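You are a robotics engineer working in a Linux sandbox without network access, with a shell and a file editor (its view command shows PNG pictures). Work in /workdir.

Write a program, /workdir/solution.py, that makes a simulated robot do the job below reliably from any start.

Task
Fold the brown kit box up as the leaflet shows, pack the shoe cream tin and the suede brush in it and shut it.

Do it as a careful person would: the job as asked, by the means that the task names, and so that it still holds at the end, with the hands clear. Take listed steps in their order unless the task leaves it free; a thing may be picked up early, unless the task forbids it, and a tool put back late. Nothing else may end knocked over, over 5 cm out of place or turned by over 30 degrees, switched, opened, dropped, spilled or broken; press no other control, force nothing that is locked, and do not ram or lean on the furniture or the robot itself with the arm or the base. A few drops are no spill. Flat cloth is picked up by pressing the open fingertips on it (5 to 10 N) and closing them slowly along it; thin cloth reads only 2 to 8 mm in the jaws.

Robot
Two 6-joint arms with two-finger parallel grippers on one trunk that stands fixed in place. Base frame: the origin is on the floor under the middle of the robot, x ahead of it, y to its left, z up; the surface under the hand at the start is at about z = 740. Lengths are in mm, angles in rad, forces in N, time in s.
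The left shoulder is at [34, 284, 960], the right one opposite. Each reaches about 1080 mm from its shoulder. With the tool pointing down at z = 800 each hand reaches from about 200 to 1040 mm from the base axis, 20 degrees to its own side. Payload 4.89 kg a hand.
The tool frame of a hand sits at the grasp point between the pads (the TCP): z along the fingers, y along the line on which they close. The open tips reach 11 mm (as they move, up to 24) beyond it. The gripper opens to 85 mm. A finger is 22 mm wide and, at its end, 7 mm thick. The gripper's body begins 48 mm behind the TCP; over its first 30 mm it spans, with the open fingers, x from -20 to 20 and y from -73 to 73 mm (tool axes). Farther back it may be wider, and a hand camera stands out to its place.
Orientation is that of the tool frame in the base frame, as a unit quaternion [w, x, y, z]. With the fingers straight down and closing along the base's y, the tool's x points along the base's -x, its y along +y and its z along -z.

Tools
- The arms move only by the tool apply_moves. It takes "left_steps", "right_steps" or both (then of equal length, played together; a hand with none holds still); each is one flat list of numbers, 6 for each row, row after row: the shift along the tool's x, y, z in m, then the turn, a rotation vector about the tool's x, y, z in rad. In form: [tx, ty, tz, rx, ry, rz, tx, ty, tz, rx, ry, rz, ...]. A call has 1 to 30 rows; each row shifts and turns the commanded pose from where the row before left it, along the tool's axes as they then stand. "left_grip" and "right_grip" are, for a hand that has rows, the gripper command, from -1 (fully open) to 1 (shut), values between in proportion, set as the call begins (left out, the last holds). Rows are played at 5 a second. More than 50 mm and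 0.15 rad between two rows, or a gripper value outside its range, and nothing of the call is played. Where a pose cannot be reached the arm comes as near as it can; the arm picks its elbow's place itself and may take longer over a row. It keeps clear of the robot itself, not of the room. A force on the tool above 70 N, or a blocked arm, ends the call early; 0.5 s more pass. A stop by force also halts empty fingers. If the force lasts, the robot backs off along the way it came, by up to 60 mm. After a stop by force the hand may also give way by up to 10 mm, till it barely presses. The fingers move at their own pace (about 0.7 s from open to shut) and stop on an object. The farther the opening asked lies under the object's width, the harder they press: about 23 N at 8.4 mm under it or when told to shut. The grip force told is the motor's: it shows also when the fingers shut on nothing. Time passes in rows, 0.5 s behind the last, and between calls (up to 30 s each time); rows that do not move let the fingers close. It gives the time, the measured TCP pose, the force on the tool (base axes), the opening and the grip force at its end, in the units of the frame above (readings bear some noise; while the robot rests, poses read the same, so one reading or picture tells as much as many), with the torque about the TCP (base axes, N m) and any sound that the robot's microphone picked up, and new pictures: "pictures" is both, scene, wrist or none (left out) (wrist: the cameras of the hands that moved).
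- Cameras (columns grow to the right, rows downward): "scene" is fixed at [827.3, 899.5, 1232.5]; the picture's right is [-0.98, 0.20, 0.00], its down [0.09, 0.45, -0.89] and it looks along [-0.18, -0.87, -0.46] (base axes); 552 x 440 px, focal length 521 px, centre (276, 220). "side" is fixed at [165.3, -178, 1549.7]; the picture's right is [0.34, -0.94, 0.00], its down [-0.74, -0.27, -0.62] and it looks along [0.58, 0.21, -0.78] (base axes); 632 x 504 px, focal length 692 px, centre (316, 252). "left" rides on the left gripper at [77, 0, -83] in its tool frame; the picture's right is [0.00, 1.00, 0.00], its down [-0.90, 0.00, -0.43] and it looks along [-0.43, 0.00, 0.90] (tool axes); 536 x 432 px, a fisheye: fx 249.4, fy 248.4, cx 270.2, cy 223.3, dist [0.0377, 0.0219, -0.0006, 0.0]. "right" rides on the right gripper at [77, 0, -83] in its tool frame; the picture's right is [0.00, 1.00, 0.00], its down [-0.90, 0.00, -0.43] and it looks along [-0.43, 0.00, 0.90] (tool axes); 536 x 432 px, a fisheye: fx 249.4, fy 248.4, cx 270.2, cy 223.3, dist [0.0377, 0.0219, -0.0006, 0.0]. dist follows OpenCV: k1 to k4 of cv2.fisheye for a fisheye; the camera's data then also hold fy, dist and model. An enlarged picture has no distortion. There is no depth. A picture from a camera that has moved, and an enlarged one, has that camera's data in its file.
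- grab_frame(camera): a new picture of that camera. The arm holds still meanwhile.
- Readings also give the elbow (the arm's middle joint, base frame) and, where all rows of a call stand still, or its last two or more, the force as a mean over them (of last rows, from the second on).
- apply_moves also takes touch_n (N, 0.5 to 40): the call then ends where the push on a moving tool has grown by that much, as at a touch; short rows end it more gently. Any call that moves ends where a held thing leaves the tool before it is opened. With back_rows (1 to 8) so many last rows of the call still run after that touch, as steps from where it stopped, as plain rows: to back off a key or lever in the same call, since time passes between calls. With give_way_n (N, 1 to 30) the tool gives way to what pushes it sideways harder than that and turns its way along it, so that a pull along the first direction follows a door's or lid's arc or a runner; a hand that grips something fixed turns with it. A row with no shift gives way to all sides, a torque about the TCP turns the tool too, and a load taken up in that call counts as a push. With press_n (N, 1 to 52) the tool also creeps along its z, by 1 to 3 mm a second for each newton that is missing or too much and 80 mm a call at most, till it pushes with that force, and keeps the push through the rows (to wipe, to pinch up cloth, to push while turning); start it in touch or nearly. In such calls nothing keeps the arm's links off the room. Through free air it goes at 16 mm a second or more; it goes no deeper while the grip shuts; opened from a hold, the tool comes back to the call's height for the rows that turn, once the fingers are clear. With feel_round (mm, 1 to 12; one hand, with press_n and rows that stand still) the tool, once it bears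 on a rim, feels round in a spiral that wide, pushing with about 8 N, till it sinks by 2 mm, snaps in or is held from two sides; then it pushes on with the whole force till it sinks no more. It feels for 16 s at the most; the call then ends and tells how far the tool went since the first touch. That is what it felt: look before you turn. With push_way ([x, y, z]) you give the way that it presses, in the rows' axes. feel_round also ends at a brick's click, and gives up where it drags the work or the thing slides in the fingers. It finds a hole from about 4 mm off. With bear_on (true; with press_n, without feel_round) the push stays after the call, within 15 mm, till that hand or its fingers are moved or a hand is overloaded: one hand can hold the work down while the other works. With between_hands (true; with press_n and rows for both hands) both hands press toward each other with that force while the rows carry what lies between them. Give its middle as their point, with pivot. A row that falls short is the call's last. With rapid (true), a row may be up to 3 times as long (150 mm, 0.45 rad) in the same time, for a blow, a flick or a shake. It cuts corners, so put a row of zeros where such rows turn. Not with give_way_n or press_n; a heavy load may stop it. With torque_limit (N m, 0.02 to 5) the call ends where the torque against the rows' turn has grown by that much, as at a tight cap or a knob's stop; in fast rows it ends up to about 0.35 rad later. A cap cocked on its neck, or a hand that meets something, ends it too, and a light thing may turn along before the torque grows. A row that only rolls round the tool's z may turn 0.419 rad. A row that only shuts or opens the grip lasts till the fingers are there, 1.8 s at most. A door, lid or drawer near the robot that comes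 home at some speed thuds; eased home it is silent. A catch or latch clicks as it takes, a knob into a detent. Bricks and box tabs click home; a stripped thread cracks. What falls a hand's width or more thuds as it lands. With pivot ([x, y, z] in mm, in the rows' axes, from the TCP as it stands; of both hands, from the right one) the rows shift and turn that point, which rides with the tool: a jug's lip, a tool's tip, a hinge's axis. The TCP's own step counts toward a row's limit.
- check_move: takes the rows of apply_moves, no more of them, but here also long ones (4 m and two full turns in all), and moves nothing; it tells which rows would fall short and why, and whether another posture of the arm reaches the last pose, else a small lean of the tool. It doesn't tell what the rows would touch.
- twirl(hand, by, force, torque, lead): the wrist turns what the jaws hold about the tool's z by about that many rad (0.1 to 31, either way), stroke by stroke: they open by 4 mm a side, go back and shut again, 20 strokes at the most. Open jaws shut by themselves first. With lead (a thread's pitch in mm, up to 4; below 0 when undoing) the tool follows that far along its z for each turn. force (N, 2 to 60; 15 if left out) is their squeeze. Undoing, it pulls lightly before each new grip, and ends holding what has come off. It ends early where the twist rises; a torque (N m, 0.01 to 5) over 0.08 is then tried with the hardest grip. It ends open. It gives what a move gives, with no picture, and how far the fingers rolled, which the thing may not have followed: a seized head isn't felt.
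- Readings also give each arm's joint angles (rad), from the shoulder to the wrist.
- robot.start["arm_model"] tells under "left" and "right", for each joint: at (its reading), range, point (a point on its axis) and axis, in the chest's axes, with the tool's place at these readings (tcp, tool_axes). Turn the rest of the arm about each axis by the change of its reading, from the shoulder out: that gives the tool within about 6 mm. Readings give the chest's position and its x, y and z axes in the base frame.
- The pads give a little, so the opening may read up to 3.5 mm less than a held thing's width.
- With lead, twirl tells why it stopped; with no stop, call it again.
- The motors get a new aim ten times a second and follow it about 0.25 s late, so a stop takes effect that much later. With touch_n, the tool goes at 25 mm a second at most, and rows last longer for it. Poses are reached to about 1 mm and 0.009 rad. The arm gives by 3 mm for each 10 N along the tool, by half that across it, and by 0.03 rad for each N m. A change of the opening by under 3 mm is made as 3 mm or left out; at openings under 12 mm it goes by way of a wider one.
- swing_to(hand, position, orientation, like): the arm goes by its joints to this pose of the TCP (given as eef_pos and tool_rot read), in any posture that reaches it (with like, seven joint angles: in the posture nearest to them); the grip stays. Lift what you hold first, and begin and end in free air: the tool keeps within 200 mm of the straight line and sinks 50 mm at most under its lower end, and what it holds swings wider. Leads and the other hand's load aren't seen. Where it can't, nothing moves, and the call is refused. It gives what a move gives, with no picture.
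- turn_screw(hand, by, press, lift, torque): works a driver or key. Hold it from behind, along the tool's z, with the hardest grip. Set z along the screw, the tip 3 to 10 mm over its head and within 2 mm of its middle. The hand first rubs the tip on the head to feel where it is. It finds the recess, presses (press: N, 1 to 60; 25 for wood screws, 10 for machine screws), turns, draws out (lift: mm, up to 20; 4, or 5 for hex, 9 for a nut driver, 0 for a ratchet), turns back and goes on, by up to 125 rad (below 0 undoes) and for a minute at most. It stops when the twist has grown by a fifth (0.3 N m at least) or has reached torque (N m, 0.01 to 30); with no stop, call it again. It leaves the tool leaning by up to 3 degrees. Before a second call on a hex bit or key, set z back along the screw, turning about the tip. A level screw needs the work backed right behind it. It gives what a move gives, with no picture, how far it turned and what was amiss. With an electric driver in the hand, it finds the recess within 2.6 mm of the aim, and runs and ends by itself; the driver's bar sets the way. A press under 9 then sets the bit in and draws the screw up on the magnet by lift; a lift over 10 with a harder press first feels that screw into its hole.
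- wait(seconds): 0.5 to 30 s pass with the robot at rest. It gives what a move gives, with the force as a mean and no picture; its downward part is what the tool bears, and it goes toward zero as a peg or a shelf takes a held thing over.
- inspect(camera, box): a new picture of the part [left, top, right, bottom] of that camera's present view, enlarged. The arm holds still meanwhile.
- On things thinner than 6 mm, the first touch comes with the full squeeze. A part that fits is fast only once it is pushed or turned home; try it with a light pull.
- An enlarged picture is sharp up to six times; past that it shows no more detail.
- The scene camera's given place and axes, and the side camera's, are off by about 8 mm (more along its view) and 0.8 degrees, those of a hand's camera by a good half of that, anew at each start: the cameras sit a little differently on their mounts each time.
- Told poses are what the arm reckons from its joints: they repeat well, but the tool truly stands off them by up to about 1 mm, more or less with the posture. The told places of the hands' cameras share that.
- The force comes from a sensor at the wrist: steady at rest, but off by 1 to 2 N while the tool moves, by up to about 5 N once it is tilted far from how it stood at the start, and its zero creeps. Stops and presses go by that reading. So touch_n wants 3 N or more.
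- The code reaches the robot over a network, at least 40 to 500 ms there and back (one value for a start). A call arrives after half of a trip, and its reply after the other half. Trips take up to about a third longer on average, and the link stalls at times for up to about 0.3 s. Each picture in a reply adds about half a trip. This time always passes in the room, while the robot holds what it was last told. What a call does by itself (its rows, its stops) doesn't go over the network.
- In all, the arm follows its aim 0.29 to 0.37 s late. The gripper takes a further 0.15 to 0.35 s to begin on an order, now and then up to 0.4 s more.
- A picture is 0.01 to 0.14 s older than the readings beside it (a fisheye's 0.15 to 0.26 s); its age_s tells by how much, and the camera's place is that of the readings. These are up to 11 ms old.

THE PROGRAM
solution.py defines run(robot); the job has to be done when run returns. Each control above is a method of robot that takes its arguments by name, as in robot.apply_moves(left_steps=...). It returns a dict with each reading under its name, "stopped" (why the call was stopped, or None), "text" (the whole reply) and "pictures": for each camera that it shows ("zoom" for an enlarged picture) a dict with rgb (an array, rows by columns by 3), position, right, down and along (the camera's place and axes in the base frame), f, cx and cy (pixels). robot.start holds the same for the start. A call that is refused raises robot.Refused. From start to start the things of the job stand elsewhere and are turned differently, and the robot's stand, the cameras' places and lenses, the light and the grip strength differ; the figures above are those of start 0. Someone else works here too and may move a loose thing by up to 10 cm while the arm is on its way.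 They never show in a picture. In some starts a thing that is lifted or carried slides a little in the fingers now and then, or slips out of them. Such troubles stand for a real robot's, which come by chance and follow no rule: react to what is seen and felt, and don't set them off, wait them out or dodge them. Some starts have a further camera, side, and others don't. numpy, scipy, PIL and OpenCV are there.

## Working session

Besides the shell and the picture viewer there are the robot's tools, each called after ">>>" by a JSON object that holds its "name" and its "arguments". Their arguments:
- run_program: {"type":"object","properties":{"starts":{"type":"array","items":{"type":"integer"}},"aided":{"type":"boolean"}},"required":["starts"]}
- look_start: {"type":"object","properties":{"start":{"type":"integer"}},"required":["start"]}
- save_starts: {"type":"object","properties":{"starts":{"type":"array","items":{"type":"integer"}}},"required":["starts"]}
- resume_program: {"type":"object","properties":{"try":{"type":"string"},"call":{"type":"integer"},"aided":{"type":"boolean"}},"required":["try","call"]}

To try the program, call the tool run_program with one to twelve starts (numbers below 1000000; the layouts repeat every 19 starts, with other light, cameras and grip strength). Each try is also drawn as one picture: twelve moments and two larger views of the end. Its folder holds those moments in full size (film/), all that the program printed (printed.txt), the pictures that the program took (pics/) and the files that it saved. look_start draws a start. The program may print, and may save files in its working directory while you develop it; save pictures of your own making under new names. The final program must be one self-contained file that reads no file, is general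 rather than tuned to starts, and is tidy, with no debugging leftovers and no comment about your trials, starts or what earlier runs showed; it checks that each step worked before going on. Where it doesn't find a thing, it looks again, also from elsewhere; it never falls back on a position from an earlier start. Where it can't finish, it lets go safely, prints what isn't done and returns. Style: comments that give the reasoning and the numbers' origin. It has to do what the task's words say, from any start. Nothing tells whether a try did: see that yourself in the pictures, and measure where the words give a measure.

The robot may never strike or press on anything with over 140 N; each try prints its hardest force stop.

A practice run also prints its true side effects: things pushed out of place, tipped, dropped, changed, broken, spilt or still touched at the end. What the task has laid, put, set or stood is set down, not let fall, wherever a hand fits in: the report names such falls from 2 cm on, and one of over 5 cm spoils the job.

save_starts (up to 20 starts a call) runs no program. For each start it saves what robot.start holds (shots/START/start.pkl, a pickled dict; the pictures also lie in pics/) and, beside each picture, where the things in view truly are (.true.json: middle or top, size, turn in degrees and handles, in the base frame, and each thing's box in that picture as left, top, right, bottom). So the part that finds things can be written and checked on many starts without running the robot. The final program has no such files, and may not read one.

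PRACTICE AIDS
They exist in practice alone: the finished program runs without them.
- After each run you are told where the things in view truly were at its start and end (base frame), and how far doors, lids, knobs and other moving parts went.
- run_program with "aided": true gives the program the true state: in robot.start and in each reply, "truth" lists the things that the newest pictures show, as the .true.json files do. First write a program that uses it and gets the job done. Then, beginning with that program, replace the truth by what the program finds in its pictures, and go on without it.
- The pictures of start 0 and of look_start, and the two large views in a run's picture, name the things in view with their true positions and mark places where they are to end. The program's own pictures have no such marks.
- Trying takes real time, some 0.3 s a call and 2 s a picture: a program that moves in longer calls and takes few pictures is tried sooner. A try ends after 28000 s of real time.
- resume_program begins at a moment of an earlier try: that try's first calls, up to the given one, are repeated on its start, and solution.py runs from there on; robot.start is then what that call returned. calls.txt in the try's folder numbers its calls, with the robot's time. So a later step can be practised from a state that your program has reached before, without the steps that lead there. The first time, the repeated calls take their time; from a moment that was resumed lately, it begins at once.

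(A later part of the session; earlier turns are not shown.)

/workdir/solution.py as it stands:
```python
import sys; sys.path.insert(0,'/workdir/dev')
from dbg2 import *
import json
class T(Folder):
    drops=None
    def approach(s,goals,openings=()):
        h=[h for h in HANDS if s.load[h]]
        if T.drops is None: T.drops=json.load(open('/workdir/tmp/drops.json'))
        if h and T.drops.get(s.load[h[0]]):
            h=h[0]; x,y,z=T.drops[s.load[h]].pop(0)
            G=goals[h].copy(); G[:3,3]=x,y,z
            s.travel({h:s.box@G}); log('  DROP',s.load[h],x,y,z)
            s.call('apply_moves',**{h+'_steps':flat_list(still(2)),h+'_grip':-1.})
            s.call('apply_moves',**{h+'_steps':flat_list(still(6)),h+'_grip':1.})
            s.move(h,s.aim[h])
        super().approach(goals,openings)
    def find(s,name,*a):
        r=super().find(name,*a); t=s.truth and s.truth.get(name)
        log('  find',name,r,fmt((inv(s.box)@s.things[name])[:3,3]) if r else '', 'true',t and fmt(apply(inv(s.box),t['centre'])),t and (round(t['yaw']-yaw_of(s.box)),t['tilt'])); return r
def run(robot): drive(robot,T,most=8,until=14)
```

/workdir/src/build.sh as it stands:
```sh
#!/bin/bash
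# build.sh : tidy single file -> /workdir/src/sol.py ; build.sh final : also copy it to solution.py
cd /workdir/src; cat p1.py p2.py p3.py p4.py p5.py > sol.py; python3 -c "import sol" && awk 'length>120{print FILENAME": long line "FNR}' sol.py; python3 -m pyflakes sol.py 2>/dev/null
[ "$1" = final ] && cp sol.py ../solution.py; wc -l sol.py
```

```bash
cd /workdir; cut -c1-130 runs/058_start41/log.txt | grep -v "^ \[.*\(pick\|lay\|pack\):"
```

```text
resume (np.float64(0.0), '057_start41', 13)
== 13 suede brush packed @0 t=645 cpu=1
 plan 12 [('l', 0)]
  find suede brush True (209.4,-240.5,0.3) true (209.9,-239.4,11.9) (204, 0)
  DROP suede brush 45 0 100
 [11] approach:15 L(46.0,0.5,76.0) F(-0.1,-0.1,0.2)  LW=92 FLAP=68 d(-1.5,1.3,-0.2)
 RETRY suede brush packed: the suede brush has slipped out of the jaws
 [15] LOOK b [0.86, 0.65] (-1.3,-0.4,-0.1) d(-0.2,1.7,-0.1) 
  find suede brush True (47.9,-4.3,2.7) true (46.7,-1.4,14.9) (87, 0)
 plan 10 [('r', 0)]
  find suede brush True (49.2,-3.7,2.7) true (46.7,-1.4,14.9) (87, 0)
  ![29] stopped in row 9 (right hand): the force on the tool changed by as much as was asked; the commanded  
 [35] LOOK b [0.86] (0.6,0.7,0.1) d(-0.7,1.0,-0.2) 
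  ![37] stopped in row 10 (right hand): the force on the tool changed by as much as was asked; the commanded 
  find suede brush True (46.1,1.7,2.7) true (43.9,3.0,14.9) (90, 0)
== 14 shoe cream tin packed @40 t=774 cpu=38
 plan 22 [('r', 0)]
  find shoe cream tin True (79.2,-261.1,0.3) true (78.4,-259.4,9.9) (-31, 0)
  DROP shoe cream tin -30 -20 110
  ![48]  heard: thud
 [50] approach:15 R(-29.2,-19.9,86.1) F(0.2,0.1,0.6)   d(-0.7,1.0,-0.2)
 RETRY shoe cream tin packed: the shoe cream tin has slipped out of the jaws
 [54] LOOK b [0.91, 0.65] (0.2,-0.5,-0.0) d(-0.9,1.5,-0.2) 
  find shoe cream tin False  true (-31.6,-19.7,12.9) (48, 0)
  find shoe cream tin True (-31.1,-20.8,2.7) true (-31.6,-19.7,12.9) (48, 0)
 plan 20 [('r', 0)]
  find shoe cream tin True (-31.1,-20.8,2.7) true (-31.6,-19.7,12.9) (48, 0)
 [85] LOOK b [0.91] (-0.4,0.2,-0.1) d(-0.5,1.3,-0.1) 
  ![87] stopped in row 11 (right hand): the force on the tool changed by as much as was asked; the commanded 
  find shoe cream tin True (-39.4,-1.3,2.7) true (-40.4,-0.1,12.9) (99, 0)
END 90 t=909 BW=29 FW=89 IW=89 LBE=86 LW=92 LS=91 LID=-1 FLAP=68 RBE=87 RW=92 RS=91 WT=91
```

```bash
cd /workdir && echo '{"suede brush":[[20,-85,120]],"shoe cream tin":[[-20,-112,110],[-30,-80,120]]}' > tmp/drops.json
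```

```text
(no output)
```

>>> {"name": "resume_program", "arguments": {"try": "056_start41", "call": 289, "aided": true}}

```text
start 41: the program ran to its end; ended at 1204 s after 147 calls; force stops 0; side effects: kit brush was dropped, not set down; suede brush was let fall 6 cm into its place; picture: runs/059_start41/film.png
truly, at the start (base frame, mm): brown kit box middle [630.0, 25.0, 741.0], turned -69.0 degrees; shoe cream tin middle [416.0, -151.0, 750.0], turned -99.0 degrees; brown kit box inside top [631.0, 26.0, 743.0], turned -69.0 degrees; suede brush middle [484.0, -266.0, 752.0], turned 136.0 degrees; brown kit box left side middle [586.0, 139.0, 741.0], turned to 0.0 degrees (shut 90.0, open 0.0); brown kit box left front ear middle [486.0, 101.0, 741.0], turned to -0.0 degrees (shut 90.0, open 0.0); brown kit box front wall middle [529.0, -13.0, 741.0], turned to -0.0 degrees (shut 90.0, open 0.0); brown kit box left back ear middle [686.0, 177.0, 741.0], turned to 0.0 degrees (shut 90.0, open 0.0); brown kit box wall top middle [502.0, -23.0, 741.0], turned to -0.0 degrees (shut 90.0, open 0.0); brown kit box inner wall middle [476.0, -33.0, 741.0], turned to -0.0 degrees (shut 90.0, open 0.0); brown kit box back wall middle [730.0, 63.0, 741.0], turned to -0.0 degrees (shut 90.0, open 0.0); brown kit box right side middle [673.0, -89.0, 741.0], turned to 0.0 degrees (shut 90.0, open 0.0); brown kit box left lid wing middle [789.0, 205.0, 741.0], turned to 0.0 degrees (shut 90.0, open 0.0); brown kit box right front ear middle [573.0, -127.0, 741.0], turned to -0.0 degrees (shut 90.0, open 0.0); brown kit box lid middle [825.0, 100.0, 741.0], turned to 0.0 degrees (shut 90.0, open 0.0); brown kit box right back ear middle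 [773.0, -51.0, 741.0], turned to 0.0 degrees (shut 90.0, open 0.0)
truly, at the end (base frame, mm): brown kit box middle [627.0, 21.0, 741.0], turned -68.0 degrees; shoe cream tin middle [416.0, -151.0, 750.0], turned -99.0 degrees; brown kit box inside top [629.0, 21.0, 743.0], turned -68.0 degrees; suede brush middle [541.0, -37.0, 780.0], turned 22.0 degrees
truly, parts that move: brown kit box left side turns from 90 (shut) to 0 (open) degrees: 0 at the start, 0 to 90.7 on the way, 90.7 at the end; brown kit box left front ear turns from 90 (shut) to 0 (open) degrees: -0 at the start, -0 to -0 on the way, -0 at the end; brown kit box front wall turns from 90 (shut) to 0 (open) degrees: -0 at the start, -0 to 89.5 on the way, 89.5 at the end; brown kit box left back ear turns from 90 (shut) to 0 (open) degrees: 0 at the start, 0 to 86.3 on the way, 86.3 at the end; brown kit box wall top turns from 90 (shut) to 0 (open) degrees: -0 at the start, -0 to 90.6 on the way, 90.6 at the end; brown kit box inner wall turns from 90 (shut) to 0 (open) degrees: -0 at the start, -0 to 88.6 on the way, 88.6 at the end; brown kit box back wall turns from 90 (shut) to 0 (open) degrees: -0 at the start, -0 to 29.4 on the way, 29.4 at the end; brown kit box right side turns from 90 (shut) to 0 (open) degrees: 0 at the start, 0 to 91 on the way, 91 at the end
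not ok 13 suede brush packed
```

```bash
cd /workdir; cut -c1-130 runs/059_start41/log.txt | grep -v "^ \[.*\(pick\|lay\|pack\):"
```

```text
resume (np.float64(0.0), '057_start41', 13)
== 13 suede brush packed @0 t=645 cpu=1
 plan 12 [('l', 0)]
  find suede brush True (209.4,-240.5,0.3) true (209.9,-239.4,11.9) (204, 0)
  DROP suede brush 20 -85 120
 [11] approach:15 L(19.1,-85.6,94.8) F(0.1,0.1,0.3)  LW=92 FLAP=68 d(-1.5,1.3,-0.2)
 RETRY suede brush packed: the suede brush has slipped out of the jaws
 [15] LOOK b [0.79, 0.58] (-1.4,-0.3,-0.1) d(-0.1,1.6,-0.1) 
  find suede brush False  true (20.8,-100.0,39.9) (90, 67)
  find suede brush False  true (20.8,-100.0,39.9) (90, 67)
  find suede brush False  true (20.8,-100.0,39.9) (90, 67)
 RETRY suede brush packed: the suede brush is not to be seen
 [49] LOOK b [0.82, 0.61] (0.3,-0.4,0.0)  
  find suede brush False  true (20.5,-99.6,39.9) (90, 67)
  find suede brush False  true (20.5,-99.6,39.9) (90, 67)
  find suede brush False  true (20.5,-99.6,39.9) (90, 67)
 RETRY suede brush packed: the suede brush is not to be seen
 [83] LOOK b [0.82, 0.61] (0.0,-0.0,0.0)  
  find suede brush False  true (20.4,-99.5,39.9) (90, 67)
  find suede brush False  true (20.4,-99.5,39.9) (90, 67)
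  find suede brush False  true (20.4,-99.5,39.9) (90, 67)
 RETRY suede brush packed: the suede brush is not to be seen
 [117] LOOK b [0.82, 0.61] (-0.1,-0.4,-0.0)  
  find suede brush False  true (20.5,-99.2,39.9) (90, 67)
  find suede brush False  true (20.5,-99.2,39.9) (90, 67)
  find suede brush False  true (20.5,-99.2,39.9) (90, 67)
 RETRY suede brush packed: the suede brush is not to be seen
NOT OK suede brush packed
END 147 t=1204 
```

```bash
cd /workdir && src/build.sh final; cp src/sol.py bak/sol_060.py
```

```text
1835 sol.py
```

>>> {"name": "run_program", "arguments": {"starts": [100,101,102,103,104,105,106,107,108,109,110,111]}}

```text
start 100: the program ran to its end; ended at 832 s after 378 calls; force stops 0; side effects: none; picture: runs/060_start100/film.png
truly, at the start (base frame, mm): brown kit box middle [700.0, 132.0, 741.0], turned -28.0 degrees; shoe cream tin middle [481.0, -33.0, 750.0], turned -144.0 degrees; brown kit box inside top [701.0, 134.0, 743.0], turned -28.0 degrees; suede brush middle [620.0, -144.0, 752.0], turned -79.0 degrees; brown kit box left side middle [592.0, 190.0, 741.0], turned to 0.0 degrees (shut 90.0, open 0.0); brown kit box left back ear middle [643.0, 284.0, 741.0], turned to 0.0 degrees (shut 90.0, open 0.0); brown kit box left front ear middle [542.0, 95.0, 741.0], turned to -0.0 degrees (shut 90.0, open 0.0); brown kit box back wall middle [751.0, 227.0, 741.0], turned to -0.0 degrees (shut 90.0, open 0.0); brown kit box left lid wing middle [702.0, 372.0, 741.0], turned to 0.0 degrees (shut 90.0, open 0.0); brown kit box front wall middle [650.0, 38.0, 741.0], turned to -0.0 degrees (shut 90.0, open 0.0); brown kit box wall top middle [636.0, 12.0, 741.0], turned to -0.0 degrees (shut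 90.0, open 0.0); brown kit box inner wall middle [623.0, -13.0, 741.0], turned to -0.0 degrees (shut 90.0, open 0.0); brown kit box lid middle [799.0, 317.0, 741.0], turned to -0.0 degrees (shut 90.0, open 0.0); brown kit box right front ear middle [757.0, -20.0, 741.0], turned to -0.0 degrees (shut 90.0, open 0.0); brown kit box right side middle [808.0, 75.0, 741.0], turned to 0.0 degrees (shut 90.0, open 0.0); brown kit box right back ear middle [858.0, 169.0, 741.0], turned to 0.0 degrees (shut 90.0, open 0.0)
truly, at the end (base frame, mm): brown kit box middle [691.0, 30.0, 741.0], turned 2.0 degrees; shoe cream tin middle [653.0, 27.0, 753.0], turned 9.0 degrees; brown kit box inside top [691.0, 32.0, 743.0], turned 2.0 degrees; suede brush middle [736.0, 32.0, 755.0], turned -88.0 degrees; brown kit box wall top middle [694.0, -48.0, 793.0], turned to 89.6 degrees (shut 90.0, open 0.0); brown kit box lid middle [691.0, 37.0, 792.0], turned to 92.5 degrees (shut 90.0, open 0.0); brown kit box lid flap middle [694.0, -40.0, 771.0], turned to 87.2 degrees (shut 90.0, open 0.0); brown kit box inner wall middle [694.0, -45.0, 767.0], turned to 89.6 degrees (shut 90.0, open 0.0); brown kit box front wall middle [694.0, -52.0, 767.0], turned to 89.4 degrees (shut 90.0, open 0.0); brown kit box right front ear middle [762.0, -46.0, 767.0], turned to 89.6 degrees (shut 90.0, open 0.0); brown kit box left front ear middle [628.0, -51.0, 767.0], turned to 89.6 degrees (shut 90.0, open 0.0); brown kit box right lid wing middle [783.0, 37.0, 773.0], turned to 90.3 degrees (shut 90.0, open 0.0); brown kit box left lid wing middle [600.0, 30.0, 773.0], turned to 91.1 degrees (shut 90.0, open 0.0); brown kit box right side middle [788.0, 34.0, 767.0], turned to 89.3 degrees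 (shut 90.0, open 0.0); brown kit box left side middle [595.0, 26.0, 767.0], turned to 90.9 degrees (shut 90.0, open 0.0); brown kit box back wall middle [688.0, 113.0, 767.0], turned to 87.5 degrees (shut 90.0, open 0.0)
truly, parts that move: brown kit box left side turns from 90 (shut) to 0 (open) degrees: 0 at the start, 0 to 143.1 on the way, 90.9 at the end; brown kit box left back ear turns from 90 (shut) to 0 (open) degrees: 0 at the start, -18.8 to 162.9 on the way, 89.5 at the end; brown kit box left front ear turns from 90 (shut) to 0 (open) degrees: -0 at the start, -18.9 to 163.6 on the way, 89.6 at the end; brown kit box back wall turns from 90 (shut) to 0 (open) degrees: -0 at the start, -0.3 to 90.5 on the way, 87.5 at the end; brown kit box left lid wing turns from 90 (shut) to 0 (open) degrees: 0 at the start, 0 to 167.2 on the way, 91.1 at the end; brown kit box front wall turns from 90 (shut) to 0 (open) degrees: -0 at the start, -0 to 91.3 on the way, 89.4 at the end; brown kit box wall top turns from 90 (shut) to 0 (open) degrees: -0 at the start, -0 to 97.6 on the way, 89.6 at the end; brown kit box inner wall turns from 90 (shut) to 0 (open) degrees: -0 at the start, -0 to 108.5 on the way, 89.6 at the end
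The box is folded, packed and shut.

start 101: the program ran to its end; ended at 788 s after 379 calls; force stops 0; side effects: none; picture: runs/060_start101/film.png
truly, at the start (base frame, mm): brown kit box middle [620.0, 89.0, 741.0], turned -55.0 degrees; shoe cream tin middle [395.0, -33.0, 750.0], turned -147.0 degrees; brown kit box inside top [622.0, 90.0, 743.0], turned -55.0 degrees; suede brush middle [420.0, -164.0, 752.0], turned -61.0 degrees; brown kit box left lid wing middle [730.0, 302.0, 741.0], turned to 0.0 degrees (shut 90.0, open 0.0); brown kit box left back ear middle [638.0, 250.0, 741.0], turned to 0.0 degrees (shut 90.0, open 0.0); brown kit box lid middle [792.0, 209.0, 741.0], turned to 0.0 degrees (shut 90.0, open 0.0); brown kit box back wall middle [708.0, 150.0, 741.0], turned to -0.0 degrees (shut 90.0, open 0.0); brown kit box lid flap middle [871.0, 265.0, 741.0], turned to 0.0 degrees (shut 90.0, open 0.0); leaflet middle [843.0, -138.0, 873.0], turned -138.0 degrees; brown kit box right front ear middle [603.0, -73.0, 741.0], turned to -0.0 degrees (shut 90.0, open 0.0); brown kit box left side middle [550.0, 189.0, 741.0], turned to 0.0 degrees (shut 90.0, open 0.0); brown kit box right lid wing middle [858.0, 119.0, 741.0], turned to 0.0 degrees (shut 90.0, open 0.0); brown kit box right back ear middle [778.0, 50.0, 741.0], turned to 0.0 degrees (shut 90.0, open 0.0); brown kit box right side middle [691.0, -11.0, 741.0], turned to 0.0 degrees (shut 90.0, open 0.0); brown kit box inner wall middle [486.0, -6.0, 741.0], turned to -0.0 degrees (shut 90.0, open 0.0)
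truly, at the end (base frame, mm): brown kit box middle [553.0, 45.0, 741.0], turned -45.0 degrees; shoe cream tin middle [527.0, 72.0, 753.0], turned -41.0 degrees; brown kit box inside top [554.0, 47.0, 743.0], turned -45.0 degrees; suede brush middle [585.0, 12.0, 755.0], turned -135.0 degrees; brown kit box wall top middle [497.0, -10.0, 792.0], turned to 90.6 degrees (shut 90.0, open 0.0); brown kit box lid middle [558.0, 50.0, 792.0], turned to 92.5 degrees (shut 90.0, open 0.0); brown kit box lid flap middle [503.0, -4.0, 771.0], turned to 87.1 degrees (shut 90.0, open 0.0); brown kit box inner wall middle [500.0, -7.0, 767.0], turned to 88.6 degrees (shut 90.0, open 0.0); brown kit box front wall middle [495.0, -12.0, 767.0], turned to 89.4 degrees (shut 90.0, open 0.0); brown kit box right front ear middle [545.0, -58.0, 767.0], turned to 89.6 degrees (shut 90.0, open 0.0); brown kit box left front ear middle [450.0, 38.0, 767.0], turned to 89.6 degrees (shut 90.0, open 0.0); brown kit box right lid wing middle [621.0, -17.0, 773.0], turned to 89.8 degrees (shut 90.0, open 0.0); brown kit box left lid wing middle [492.0, 113.0, 773.0], turned to 92.0 degrees (shut 90.0, open 0.0); brown kit box right side middle [621.0, -24.0, 767.0], turned to 89.3 degrees (shut 90.0, open 0.0); brown kit box left side middle [486.0, 114.0, 767.0], turned to 90.8 degrees (shut 90.0, open 0.0); brown kit box back wall middle [612.0, 103.0, 767.0], turned to 87.5 degrees (shut 90.0, open 0.0)
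truly, parts that move: brown kit box left lid wing turns from 90 (shut) to 0 (open) degrees: 0 at the start, 0 to 166.6 on the way, 92 at the end; brown kit box left back ear turns from 90 (shut) to 0 (open) degrees: 0 at the start, -27.1 to 164.2 on the way, 89.5 at the end; brown kit box lid turns from 90 (shut) to 0 (open) degrees: 0 at the start, -0.7 to 92.5 on the way, 92.5 at the end; brown kit box back wall turns from 90 (shut) to 0 (open) degrees: -0 at the start, -0.2 to 90.5 on the way, 87.5 at the end; brown kit box lid flap turns from 90 (shut) to 0 (open) degrees: 0 at the start, 0 to 123 on the way, 87.1 at the end; brown kit box right front ear turns from 90 (shut) to 0 (open) degrees: -0 at the start, -13.1 to 162.2 on the way, 89.6 at the end; brown kit box left side turns from 90 (shut) to 0 (open) degrees: 0 at the start, 0 to 146.2 on the way, 90.8 at the end; brown kit box right lid wing turns from 90 (shut) to 0 (open) degrees: 0 at the start, 0 to 163.7 on the way, 89.8 at the end
shoe cream tin packed: the shoe cream tin has been moved
The box is folded, packed and shut.

start 102: the program ran to its end; ended at 855 s after 381 calls; force stops 0; side effects: none; picture: runs/060_start102/film.png
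truly, at the start (base frame, mm): brown kit box middle [624.0, 24.0, 741.0], turned -58.0 degrees; shoe cream tin middle [435.0, -154.0, 750.0], turned -134.0 degrees; brown kit box inside top [626.0, 25.0, 743.0], turned -58.0 degrees; suede brush middle [486.0, -241.0, 752.0], turned -68.0 degrees; brown kit box left back ear middle [651.0, 184.0, 741.0], turned to 0.0 degrees (shut 90.0, open 0.0); brown kit box left lid wing middle [747.0, 230.0, 741.0], turned to 0.0 degrees (shut 90.0, open 0.0); brown kit box back wall middle [716.0, 80.0, 741.0], turned to -0.0 degrees (shut 90.0, open 0.0); brown kit box left side middle [560.0, 128.0, 741.0], turned to 0.0 degrees (shut 90.0, open 0.0); brown kit box lid middle [803.0, 134.0, 741.0], turned to 0.0 degrees (shut 90.0, open 0.0); brown kit box right front ear middle [597.0, -136.0, 741.0], turned to -0.0 degrees (shut 90.0, open 0.0); brown kit box right side middle [689.0, -80.0, 741.0], turned to 0.0 degrees (shut 90.0, open 0.0); brown kit box lid flap middle [886.0, 185.0, 741.0], turned to 0.0 degrees (shut 90.0, open 0.0); brown kit box right lid wing middle [864.0, 40.0, 741.0], turned to 0.0 degrees (shut 90.0, open 0.0); brown kit box right back ear middle [779.0, -24.0, 741.0], turned to 0.0 degrees (shut 90.0, open 0.0); brown kit box left front ear middle [469.0, 71.0, 741.0], turned to -0.0 degrees (shut 90.0, open 0.0); brown kit box front wall middle [533.0, -32.0, 741.0], turned to -0.0 degrees (shut 90.0, open 0.0)
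truly, at the end (base frame, mm): brown kit box middle [614.0, 26.0, 741.0], turned -58.0 degrees; shoe cream tin middle [593.0, 60.0, 753.0], turned -46.0 degrees; brown kit box inside top [616.0, 27.0, 743.0], turned -58.0 degrees; suede brush middle [637.0, -11.0, 755.0], turned -148.0 degrees; brown kit box wall top middle [548.0, -15.0, 792.0], turned to 91.1 degrees (shut 90.0, open 0.0); brown kit box lid middle [620.0, 30.0, 792.0], turned to 92.6 degrees (shut 90.0, open 0.0); brown kit box lid flap middle [555.0, -11.0, 771.0], turned to 87.1 degrees (shut 90.0, open 0.0); brown kit box inner wall middle [551.0, -13.0, 767.0], turned to 88.1 degrees (shut 90.0, open 0.0); brown kit box front wall middle [545.0, -17.0, 767.0], turned to 89.4 degrees (shut 90.0, open 0.0); brown kit box right front ear middle [583.0, -72.0, 767.0], turned to 89.6 degrees (shut 90.0, open 0.0); brown kit box left front ear middle [513.0, 42.0, 766.0], turned to 89.6 degrees (shut 90.0, open 0.0); brown kit box left lid wing middle [570.0, 106.0, 773.0], turned to 91.1 degrees (shut 90.0, open 0.0); brown kit box right lid wing middle [666.0, -50.0, 773.0], turned to 90.9 degrees (shut 90.0, open 0.0); brown kit box left side middle [564.0, 108.0, 767.0], turned to 91.3 degrees (shut 90.0, open 0.0); brown kit box right side middle [665.0, -56.0, 767.0], turned to 89.3 degrees (shut 90.0, open 0.0); brown kit box back wall middle [685.0, 70.0, 767.0], turned to 87.5 degrees (shut 90.0, open 0.0)
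truly, parts that move: brown kit box left back ear turns from 90 (shut) to 0 (open) degrees: 0 at the start, -22.4 to 165.6 on the way, 89.5 at the end; brown kit box left lid wing turns from 90 (shut) to 0 (open) degrees: 0 at the start, 0 to 163 on the way, 91.1 at the end; brown kit box back wall turns from 90 (shut) to 0 (open) degrees: -0 at the start, -0.1 to 90.5 on the way, 87.5 at the end; brown kit box left side turns from 90 (shut) to 0 (open) degrees: 0 at the start, 0 to 144.5 on the way, 91.3 at the end; brown kit box lid turns from 90 (shut) to 0 (open) degrees: 0 at the start, -0.5 to 92.6 on the way, 92.6 at the end; brown kit box right front ear turns from 90 (shut) to 0 (open) degrees: -0 at the start, -22.8 to 163.6 on the way, 89.6 at the end; brown kit box right side turns from 90 (shut) to 0 (open) degrees: 0 at the start, 0 to 144.5 on the way, 89.3 at the end; brown kit box lid flap turns from 90 (shut) to 0 (open) degrees: 0 at the start, 0 to 123.8 on the way, 87.1 at the end
second side up: not yet
The box is folded, packed and shut.

start 103: the program ran to its end; ended at 855 s after 415 calls; force stops 0; side effects: none; picture: runs/060_start103/film.png
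truly, at the start (base frame, mm): brown kit box middle [627.0, -33.0, 741.0], turned -12.0 degrees; shoe cream tin middle [369.0, -175.0, 750.0], turned -132.0 degrees; brown kit box inside top [627.0, -31.0, 743.0], turned -12.0 degrees; suede brush middle [448.0, -224.0, 752.0], turned 68.0 degrees; brown kit box left back ear middle [528.0, 96.0, 741.0], turned to 0.0 degrees (shut 90.0, open 0.0); brown kit box back wall middle [648.0, 72.0, 741.0], turned to -0.0 degrees (shut 90.0, open 0.0); brown kit box left side middle [507.0, -8.0, 741.0], turned to 0.0 degrees (shut 90.0, open 0.0); brown kit box left lid wing middle [560.0, 198.0, 741.0], turned to 0.0 degrees (shut 90.0, open 0.0); leaflet middle [806.0, -256.0, 873.0], turned -134.0 degrees; brown kit box lid middle [668.0, 172.0, 741.0], turned to -0.0 degrees (shut 90.0, open 0.0); brown kit box inner wall middle [594.0, -194.0, 741.0], turned to -0.0 degrees (shut 90.0, open 0.0); brown kit box left front ear middle [486.0, -114.0, 741.0], turned to -0.0 degrees (shut 90.0, open 0.0); brown kit box wall top middle [599.0, -166.0, 741.0], turned to -0.0 degrees (shut 90.0, open 0.0); brown kit box right back ear middle [768.0, 47.0, 741.0], turned to 0.0 degrees (shut 90.0, open 0.0); brown kit box front wall middle [605.0, -138.0, 741.0], turned to -0.0 degrees (shut 90.0, open 0.0); brown kit box lid flap middle [688.0, 268.0, 741.0], turned to 0.0 degrees (shut 90.0, open 0.0)
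truly, at the end (base frame, mm): brown kit box middle [621.0, -34.0, 741.0], turned -12.0 degrees; shoe cream tin middle [583.0, -25.0, 753.0], turned -75.0 degrees; brown kit box inside top [621.0, -32.0, 743.0], turned -12.0 degrees; suede brush middle [665.0, -41.0, 755.0], turned 78.0 degrees; brown kit box wall top middle [605.0, -111.0, 793.0], turned to 88.5 degrees (shut 90.0, open 0.0); brown kit box lid middle [622.0, -27.0, 792.0], turned to 92.5 degrees (shut 90.0, open 0.0); brown kit box lid flap middle [606.0, -103.0, 771.0], turned to 87.1 degrees (shut 90.0, open 0.0); brown kit box inner wall middle [605.0, -107.0, 768.0], turned to 90.8 degrees (shut 90.0, open 0.0); brown kit box front wall middle [604.0, -114.0, 767.0], turned to 89.4 degrees (shut 90.0, open 0.0); brown kit box right front ear middle [671.0, -124.0, 767.0], turned to 89.6 degrees (shut 90.0, open 0.0); brown kit box left front ear middle [539.0, -97.0, 767.0], turned to 89.6 degrees (shut 90.0, open 0.0); brown kit box left lid wing middle [531.0, -11.0, 773.0], turned to 89.2 degrees (shut 90.0, open 0.0); brown kit box right lid wing middle [712.0, -49.0, 773.0], turned to 88.0 degrees (shut 90.0, open 0.0); brown kit box left side middle [526.0, -14.0, 767.0], turned to 90.5 degrees (shut 90.0, open 0.0); brown kit box right side middle [715.0, -54.0, 767.0], turned to 89.3 degrees (shut 90.0, open 0.0); brown kit box back wall middle [637.0, 47.0, 767.0], turned to 87.5 degrees (shut 90.0, open 0.0)
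truly, parts that move: brown kit box left back ear turns from 90 (shut) to 0 (open) degrees: 0 at the start, -18.1 to 160.3 on the way, 89.5 at the end; brown kit box back wall turns from 90 (shut) to 0 (open) degrees: -0 at the start, -0.1 to 90.5 on the way, 87.5 at the end; brown kit box left side turns from 90 (shut) to 0 (open) degrees: 0 at the start, 0 to 142.9 on the way, 90.5 at the end; brown kit box left lid wing turns from 90 (shut) to 0 (open) degrees: 0 at the start, 0 to 165.3 on the way, 89.2 at the end; brown kit box lid turns from 90 (shut) to 0 (open) degrees: -0 at the start, -0.5 to 92.5 on the way, 92.5 at the end; brown kit box inner wall turns from 90 (shut) to 0 (open) degrees: -0 at the start, -0 to 109 on the way, 90.8 at the end; brown kit box left front ear turns from 90 (shut) to 0 (open) degrees: -0 at the start, -18.2 to 160.9 on the way, 89.6 at the end; brown kit box wall top turns from 90 (shut) to 0 (open) degrees: -0 at the start, -0 to 97.7 on the way, 88.5 at the end
shoe cream tin packed: the jaws have missed the shoe cream tin
The box is folded, packed and shut.

start 104: the program ran to its end; ended at 816 s after 374 calls; force stops 0; side effects: none; picture: runs/060_start104/film.png
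truly, at the start (base frame, mm): brown kit box middle [656.0, 168.0, 741.0], turned -47.0 degrees; shoe cream tin middle [341.0, -22.0, 750.0], turned -121.0 degrees; brown kit box inside top [657.0, 169.0, 743.0], turned -47.0 degrees; suede brush middle [538.0, -175.0, 752.0], turned -1.0 degrees; leaflet middle [868.0, -74.0, 873.0], turned -142.0 degrees; brown kit box right front ear middle [661.0, 6.0, 741.0], turned to -0.0 degrees (shut 90.0, open 0.0); brown kit box left front ear middle [494.0, 184.0, 741.0], turned to -0.0 degrees (shut 90.0, open 0.0); brown kit box left side middle [572.0, 257.0, 741.0], turned to 0.0 degrees (shut 90.0, open 0.0); brown kit box front wall middle [578.0, 95.0, 741.0], turned to -0.0 degrees (shut 90.0, open 0.0); brown kit box left back ear middle [650.0, 330.0, 741.0], turned to 0.0 degrees (shut 90.0, open 0.0); brown kit box wall top middle [556.0, 75.0, 741.0], turned to -0.0 degrees (shut 90.0, open 0.0); brown kit box inner wall middle [536.0, 56.0, 741.0], turned to -0.0 degrees (shut 90.0, open 0.0); brown kit box right side middle [739.0, 79.0, 741.0], turned to 0.0 degrees (shut 90.0, open 0.0); brown kit box back wall middle [734.0, 241.0, 741.0], turned to -0.0 degrees (shut 90.0, open 0.0); brown kit box left lid wing middle [735.0, 395.0, 741.0], turned to 0.0 degrees (shut 90.0, open 0.0)
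truly, at the end (base frame, mm): brown kit box middle [550.0, 60.0, 741.0], turned -47.0 degrees; shoe cream tin middle [519.0, 91.0, 753.0], turned -18.0 degrees; brown kit box inside top [551.0, 62.0, 743.0], turned -47.0 degrees; suede brush middle [581.0, 30.0, 755.0], turned 43.0 degrees; brown kit box wall top middle [492.0, 7.0, 793.0], turned to 89.2 degrees (shut 90.0, open 0.0); brown kit box lid middle [555.0, 65.0, 792.0], turned to 92.6 degrees (shut 90.0, open 0.0); brown kit box lid flap middle [498.0, 13.0, 771.0], turned to 87.1 degrees (shut 90.0, open 0.0); brown kit box inner wall middle [495.0, 10.0, 768.0], turned to 90.0 degrees (shut 90.0, open 0.0); brown kit box front wall middle [490.0, 5.0, 767.0], turned to 89.4 degrees (shut 90.0, open 0.0); brown kit box left front ear middle [447.0, 56.0, 767.0], turned to 89.6 degrees (shut 90.0, open 0.0); brown kit box right front ear middle [537.0, -42.0, 766.0], turned to 89.6 degrees (shut 90.0, open 0.0); brown kit box left lid wing middle [490.0, 130.0, 773.0], turned to 90.8 degrees (shut 90.0, open 0.0); brown kit box right lid wing middle [614.0, -3.0, 773.0], turned to 93.5 degrees (shut 90.0, open 0.0); brown kit box left side middle [484.0, 131.0, 767.0], turned to 91.0 degrees (shut 90.0, open 0.0); brown kit box right side middle [615.0, -10.0, 767.0], turned to 91.4 degrees (shut 90.0, open 0.0); brown kit box back wall middle [610.0, 117.0, 767.0], turned to 87.5 degrees (shut 90.0, open 0.0)
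truly, parts that move: brown kit box right front ear turns from 90 (shut) to 0 (open) degrees: -0 at the start, -23.8 to 170.6 on the way, 89.6 at the end; brown kit box left front ear turns from 90 (shut) to 0 (open) degrees: -0 at the start, -25.6 to 170.1 on the way, 89.6 at the end; brown kit box left side turns from 90 (shut) to 0 (open) degrees: 0 at the start, 0 to 145.6 on the way, 91 at the end; brown kit box front wall turns from 90 (shut) to 0 (open) degrees: -0 at the start, -0 to 91.4 on the way, 89.4 at the end; brown kit box left back ear turns from 90 (shut) to 0 (open) degrees: 0 at the start, -25.6 to 166.8 on the way, 89.5 at the end; brown kit box wall top turns from 90 (shut) to 0 (open) degrees: -0 at the start, -0 to 97.6 on the way, 89.2 at the end; brown kit box inner wall turns from 90 (shut) to 0 (open) degrees: -0 at the start, -0 to 108.4 on the way, 90 at the end; brown kit box right side turns from 90 (shut) to 0 (open) degrees: 0 at the start, 0 to 145 on the way, 91.4 at the end
The box is folded, packed and shut.

start 105: the program ran to its end; ended at 905 s after 394 calls; force stops 0; side effects: none; picture: runs/060_start105/film.png
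truly, at the start (base frame, mm): brown kit box middle [652.0, 113.0, 741.0], turned -13.0 degrees; shoe cream tin middle [443.0, -56.0, 750.0], turned -157.0 degrees; brown kit box inside top [653.0, 115.0, 743.0], turned -13.0 degrees; suede brush middle [498.0, -171.0, 752.0], turned 35.0 degrees; brown kit box left back ear middle [558.0, 245.0, 741.0], turned to 0.0 degrees (shut 90.0, open 0.0); brown kit box left lid wing middle [592.0, 346.0, 741.0], turned to 0.0 degrees (shut 90.0, open 0.0); brown kit box back wall middle [677.0, 218.0, 741.0], turned to -0.0 degrees (shut 90.0, open 0.0); brown kit box left side middle [533.0, 141.0, 741.0], turned to 0.0 degrees (shut 90.0, open 0.0); brown kit box lid middle [700.0, 317.0, 741.0], turned to -0.0 degrees (shut 90.0, open 0.0); brown kit box inner wall middle [614.0, -47.0, 741.0], turned to -0.0 degrees (shut 90.0, open 0.0); brown kit box wall top middle [621.0, -19.0, 741.0], turned to -0.0 degrees (shut 90.0, open 0.0); brown kit box lid flap middle [722.0, 412.0, 741.0], turned to 0.0 degrees (shut 90.0, open 0.0); brown kit box front wall middle [628.0, 9.0, 741.0], turned to -0.0 degrees (shut 90.0, open 0.0); brown kit box right front ear middle [746.0, -19.0, 741.0], turned to -0.0 degrees (shut 90.0, open 0.0); brown kit box left front ear middle [509.0, 37.0, 741.0], turned to -0.0 degrees (shut 90.0, open 0.0); brown kit box right back ear middle [795.0, 189.0, 741.0], turned to 0.0 degrees (shut 90.0, open 0.0)
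truly, at the end (base frame, mm): brown kit box middle [642.0, 109.0, 741.0], turned -14.0 degrees; shoe cream tin middle [606.0, 118.0, 753.0], turned -22.0 degrees; brown kit box inside top [643.0, 111.0, 743.0], turned -14.0 degrees; suede brush middle [686.0, 95.0, 755.0], turned -104.0 degrees; brown kit box wall top middle [623.0, 33.0, 793.0], turned to 89.5 degrees (shut 90.0, open 0.0); brown kit box lid middle [644.0, 116.0, 792.0], turned to 92.5 degrees (shut 90.0, open 0.0); brown kit box lid flap middle [625.0, 41.0, 771.0], turned to 87.2 degrees (shut 90.0, open 0.0); brown kit box inner wall middle [624.0, 37.0, 767.0], turned to 89.7 degrees (shut 90.0, open 0.0); brown kit box front wall middle [622.0, 30.0, 767.0], turned to 89.4 degrees (shut 90.0, open 0.0); brown kit box right front ear middle [688.0, 16.0, 767.0], turned to 89.6 degrees (shut 90.0, open 0.0); brown kit box left front ear middle [558.0, 50.0, 767.0], turned to 89.6 degrees (shut 90.0, open 0.0); brown kit box right lid wing middle [732.0, 90.0, 773.0], turned to 91.7 degrees (shut 90.0, open 0.0); brown kit box left lid wing middle [554.0, 136.0, 773.0], turned to 90.8 degrees (shut 90.0, open 0.0); brown kit box left side middle [549.0, 133.0, 767.0], turned to 90.8 degrees (shut 90.0, open 0.0); brown kit box right side middle [736.0, 85.0, 767.0], turned to 89.3 degrees (shut 90.0, open 0.0); brown kit box back wall middle [663.0, 189.0, 767.0], turned to 87.5 degrees (shut 90.0, open 0.0)
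truly, parts that move: brown kit box left back ear turns from 90 (shut) to 0 (open) degrees: 0 at the start, -18.1 to 163.7 on the way, 89.5 at the end; brown kit box left lid wing turns from 90 (shut) to 0 (open) degrees: 0 at the start, -0.1 to 166 on the way, 90.8 at the end; brown kit box back wall turns from 90 (shut) to 0 (open) degrees: -0 at the start, -0 to 90.5 on the way, 87.5 at the end; brown kit box left side turns from 90 (shut) to 0 (open) degrees: 0 at the start, 0 to 142.9 on the way, 90.8 at the end; brown kit box lid turns from 90 (shut) to 0 (open) degrees: -0 at the start, -0.6 to 92.5 on the way, 92.5 at the end; brown kit box inner wall turns from 90 (shut) to 0 (open) degrees: -0 at the start, -0 to 108.7 on the way, 89.7 at the end; brown kit box wall top turns from 90 (shut) to 0 (open) degrees: -0 at the start, -0 to 97.6 on the way, 89.5 at the end; brown kit box lid flap turns from 90 (shut) to 0 (open) degrees: 0 at the start, 0 to 122.3 on the way, 87.2 at the end
suede brush packed: the suede brush met no ground
The box is folded, packed and shut.

start 106: the program ran to its end; ended at 823 s after 374 calls; force stops 0; side effects: none; picture: runs/060_start106/film.png
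truly, at the start (base frame, mm): brown kit box middle [626.0, 165.0, 741.0], turned -75.0 degrees; shoe cream tin middle [402.0, 22.0, 750.0], turned -144.0 degrees; brown kit box inside top [627.0, 165.0, 743.0], turned -75.0 degrees; suede brush middle [507.0, -76.0, 752.0], turned -6.0 degrees; brown kit box left back ear middle [697.0, 311.0, 741.0], turned to 0.0 degrees (shut 90.0, open 0.0); brown kit box right front ear middle [554.0, 19.0, 741.0], turned to -0.0 degrees (shut 90.0, open 0.0); brown kit box left side middle [593.0, 283.0, 741.0], turned to 0.0 degrees (shut 90.0, open 0.0); leaflet middle [862.0, -92.0, 873.0], turned -148.0 degrees; brown kit box right side middle [658.0, 47.0, 741.0], turned to 0.0 degrees (shut 90.0, open 0.0); brown kit box left lid wing middle [801.0, 329.0, 741.0], turned to 0.0 degrees (shut 90.0, open 0.0); brown kit box left front ear middle [490.0, 254.0, 741.0], turned to -0.0 degrees (shut 90.0, open 0.0); brown kit box right back ear middle [761.0, 75.0, 741.0], turned to 0.0 degrees (shut 90.0, open 0.0); brown kit box back wall middle [729.0, 193.0, 741.0], turned to -0.0 degrees (shut 90.0, open 0.0); brown kit box front wall middle [522.0, 137.0, 741.0], turned to -0.0 degrees (shut 90.0, open 0.0); brown kit box wall top middle [494.0, 129.0, 741.0], turned to -0.0 degrees (shut 90.0, open 0.0); brown kit box lid middle [828.0, 220.0, 741.0], turned to 0.0 degrees (shut 90.0, open 0.0)
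truly, at the end (base frame, mm): brown kit box middle [518.0, 145.0, 741.0], turned -76.0 degrees; shoe cream tin middle [507.0, 187.0, 753.0], turned -10.0 degrees; brown kit box inside top [520.0, 145.0, 743.0], turned -76.0 degrees; suede brush middle [528.0, 102.0, 755.0], turned -166.0 degrees; brown kit box wall top middle [442.0, 125.0, 793.0], turned to 89.3 degrees (shut 90.0, open 0.0); brown kit box lid middle [525.0, 147.0, 792.0], turned to 92.5 degrees (shut 90.0, open 0.0); brown kit box lid flap middle [450.0, 127.0, 771.0], turned to 87.2 degrees (shut 90.0, open 0.0); brown kit box inner wall middle [446.0, 126.0, 768.0], turned to 89.9 degrees (shut 90.0, open 0.0); brown kit box front wall middle [439.0, 125.0, 767.0], turned to 89.4 degrees (shut 90.0, open 0.0); brown kit box left front ear middle [426.0, 190.0, 767.0], turned to 89.6 degrees (shut 90.0, open 0.0); brown kit box right front ear middle [459.0, 61.0, 767.0], turned to 89.6 degrees (shut 90.0, open 0.0); brown kit box left lid wing middle [499.0, 235.0, 773.0], turned to 90.0 degrees (shut 90.0, open 0.0); brown kit box right lid wing middle [545.0, 57.0, 773.0], turned to 90.8 degrees (shut 90.0, open 0.0); brown kit box left side middle [494.0, 238.0, 767.0], turned to 90.8 degrees (shut 90.0, open 0.0); brown kit box right side middle [542.0, 52.0, 767.0], turned to 90.6 degrees (shut 90.0, open 0.0); brown kit box back wall middle [598.0, 166.0, 767.0], turned to 87.5 degrees (shut 90.0, open 0.0)
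truly, parts that move: brown kit box left back ear turns from 90 (shut) to 0 (open) degrees: 0 at the start, -16.4 to 164.9 on the way, 89.5 at the end; brown kit box right front ear turns from 90 (shut) to 0 (open) degrees: -0 at the start, -19.3 to 160.1 on the way, 89.6 at the end; brown kit box left side turns from 90 (shut) to 0 (open) degrees: 0 at the start, 0 to 142.2 on the way, 90.8 at the end; brown kit box right side turns from 90 (shut) to 0 (open) degrees: 0 at the start, 0 to 143.3 on the way, 90.6 at the end; brown kit box left lid wing turns from 90 (shut) to 0 (open) degrees: 0 at the start, 0 to 163.6 on the way, 90 at the end; brown kit box left front ear turns from 90 (shut) to 0 (open) degrees: -0 at the start, -16.4 to 167.6 on the way, 89.6 at the end; brown kit box right back ear turns from 90 (shut) to 0 (open) degrees: 0 at the start, -19.3 to 161.2 on the way, 89.5 at the end; brown kit box back wall turns from 90 (shut) to 0 (open) degrees: -0 at the start, -0 to 90.5 on the way, 87.5 at the end
The box is folded, packed and shut.

start 107: the program ran to its end; ended at 864 s after 407 calls; force stops 0; side effects: none; picture: runs/060_start107/film.png
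truly, at the start (base frame, mm): brown kit box middle [662.0, 108.0, 741.0], turned -55.0 degrees; shoe cream tin middle [406.0, -55.0, 750.0], turned -131.0 degrees; brown kit box inside top [663.0, 109.0, 743.0], turned -55.0 degrees; suede brush middle [493.0, -112.0, 752.0], turned 170.0 degrees; brown kit box right front ear middle [644.0, -54.0, 741.0], turned to -0.0 degrees (shut 90.0, open 0.0); brown kit box inner wall middle [527.0, 14.0, 741.0], turned to -0.0 degrees (shut 90.0, open 0.0); brown kit box left back ear middle [680.0, 269.0, 741.0], turned to 0.0 degrees (shut 90.0, open 0.0); brown kit box wall top middle [551.0, 30.0, 741.0], turned to -0.0 degrees (shut 90.0, open 0.0); brown kit box left side middle [592.0, 208.0, 741.0], turned to 0.0 degrees (shut 90.0, open 0.0); brown kit box front wall middle [574.0, 46.0, 741.0], turned to -0.0 degrees (shut 90.0, open 0.0); leaflet middle [843.0, -141.0, 873.0], turned -150.0 degrees; brown kit box left lid wing middle [772.0, 321.0, 741.0], turned to 0.0 degrees (shut 90.0, open 0.0); brown kit box right side middle [732.0, 8.0, 741.0], turned to 0.0 degrees (shut 90.0, open 0.0); brown kit box left front ear middle [504.0, 146.0, 741.0], turned to -0.0 degrees (shut 90.0, open 0.0); brown kit box back wall middle [750.0, 169.0, 741.0], turned to -0.0 degrees (shut 90.0, open 0.0); brown kit box lid middle [834.0, 228.0, 741.0], turned to 0.0 degrees (shut 90.0, open 0.0)
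truly, at the end (base frame, mm): brown kit box middle [534.0, 84.0, 741.0], turned -57.0 degrees; shoe cream tin middle [513.0, 117.0, 753.0], turned -38.0 degrees; brown kit box inside top [536.0, 84.0, 743.0], turned -57.0 degrees; suede brush middle [560.0, 47.0, 755.0], turned -148.0 degrees; brown kit box wall top middle [469.0, 41.0, 793.0], turned to 90.5 degrees (shut 90.0, open 0.0); brown kit box lid middle [540.0, 87.0, 790.0], turned to 94.2 degrees (shut 90.0, open 0.0); brown kit box inner wall middle [472.0, 43.0, 767.0], turned to 88.7 degrees (shut 90.0, open 0.0); brown kit box front wall middle [466.0, 39.0, 767.0], turned to 89.4 degrees (shut 90.0, open 0.0); brown kit box lid flap middle [475.0, 45.0, 766.0], turned to 85.5 degrees (shut 90.0, open 0.0); brown kit box left front ear middle [432.0, 97.0, 767.0], turned to 89.6 degrees (shut 90.0, open 0.0); brown kit box right front ear middle [505.0, -15.0, 767.0], turned to 89.6 degrees (shut 90.0, open 0.0); brown kit box left lid wing middle [488.0, 163.0, 770.0], turned to 91.4 degrees (shut 90.0, open 0.0); brown kit box right lid wing middle [588.0, 9.0, 770.0], turned to 91.7 degrees (shut 90.0, open 0.0); brown kit box left side middle [482.0, 164.0, 767.0], turned to 90.7 degrees (shut 90.0, open 0.0); brown kit box right side middle [587.0, 3.0, 767.0], turned to 90.8 degrees (shut 90.0, open 0.0); brown kit box back wall middle [604.0, 129.0, 767.0], turned to 87.6 degrees (shut 90.0, open 0.0)
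truly, parts that move: brown kit box right front ear turns from 90 (shut) to 0 (open) degrees: -0 at the start, -15.9 to 168.8 on the way, 89.6 at the end; brown kit box inner wall turns from 90 (shut) to 0 (open) degrees: -0 at the start, -0 to 109.6 on the way, 88.7 at the end; brown kit box left back ear turns from 90 (shut) to 0 (open) degrees: 0 at the start, -23 to 163.1 on the way, 89.5 at the end; brown kit box wall top turns from 90 (shut) to 0 (open) degrees: -0 at the start, -0.1 to 97.5 on the way, 90.5 at the end; brown kit box left side turns from 90 (shut) to 0 (open) degrees: 0 at the start, 0 to 144.7 on the way, 90.7 at the end; brown kit box front wall turns from 90 (shut) to 0 (open) degrees: -0 at the start, -0 to 91.3 on the way, 89.4 at the end; brown kit box left lid wing turns from 90 (shut) to 0 (open) degrees: 0 at the start, 0 to 164.6 on the way, 91.4 at the end; brown kit box right side turns from 90 (shut) to 0 (open) degrees: 0 at the start, 0 to 142 on the way, 90.8 at the end
suede brush packed: the jaws have missed the suede brush
The box is folded, packed and shut.

start 108: the program ran to its end; ended at 855 s after 406 calls; force stops 0; side effects: none; picture: runs/060_start108/film.png
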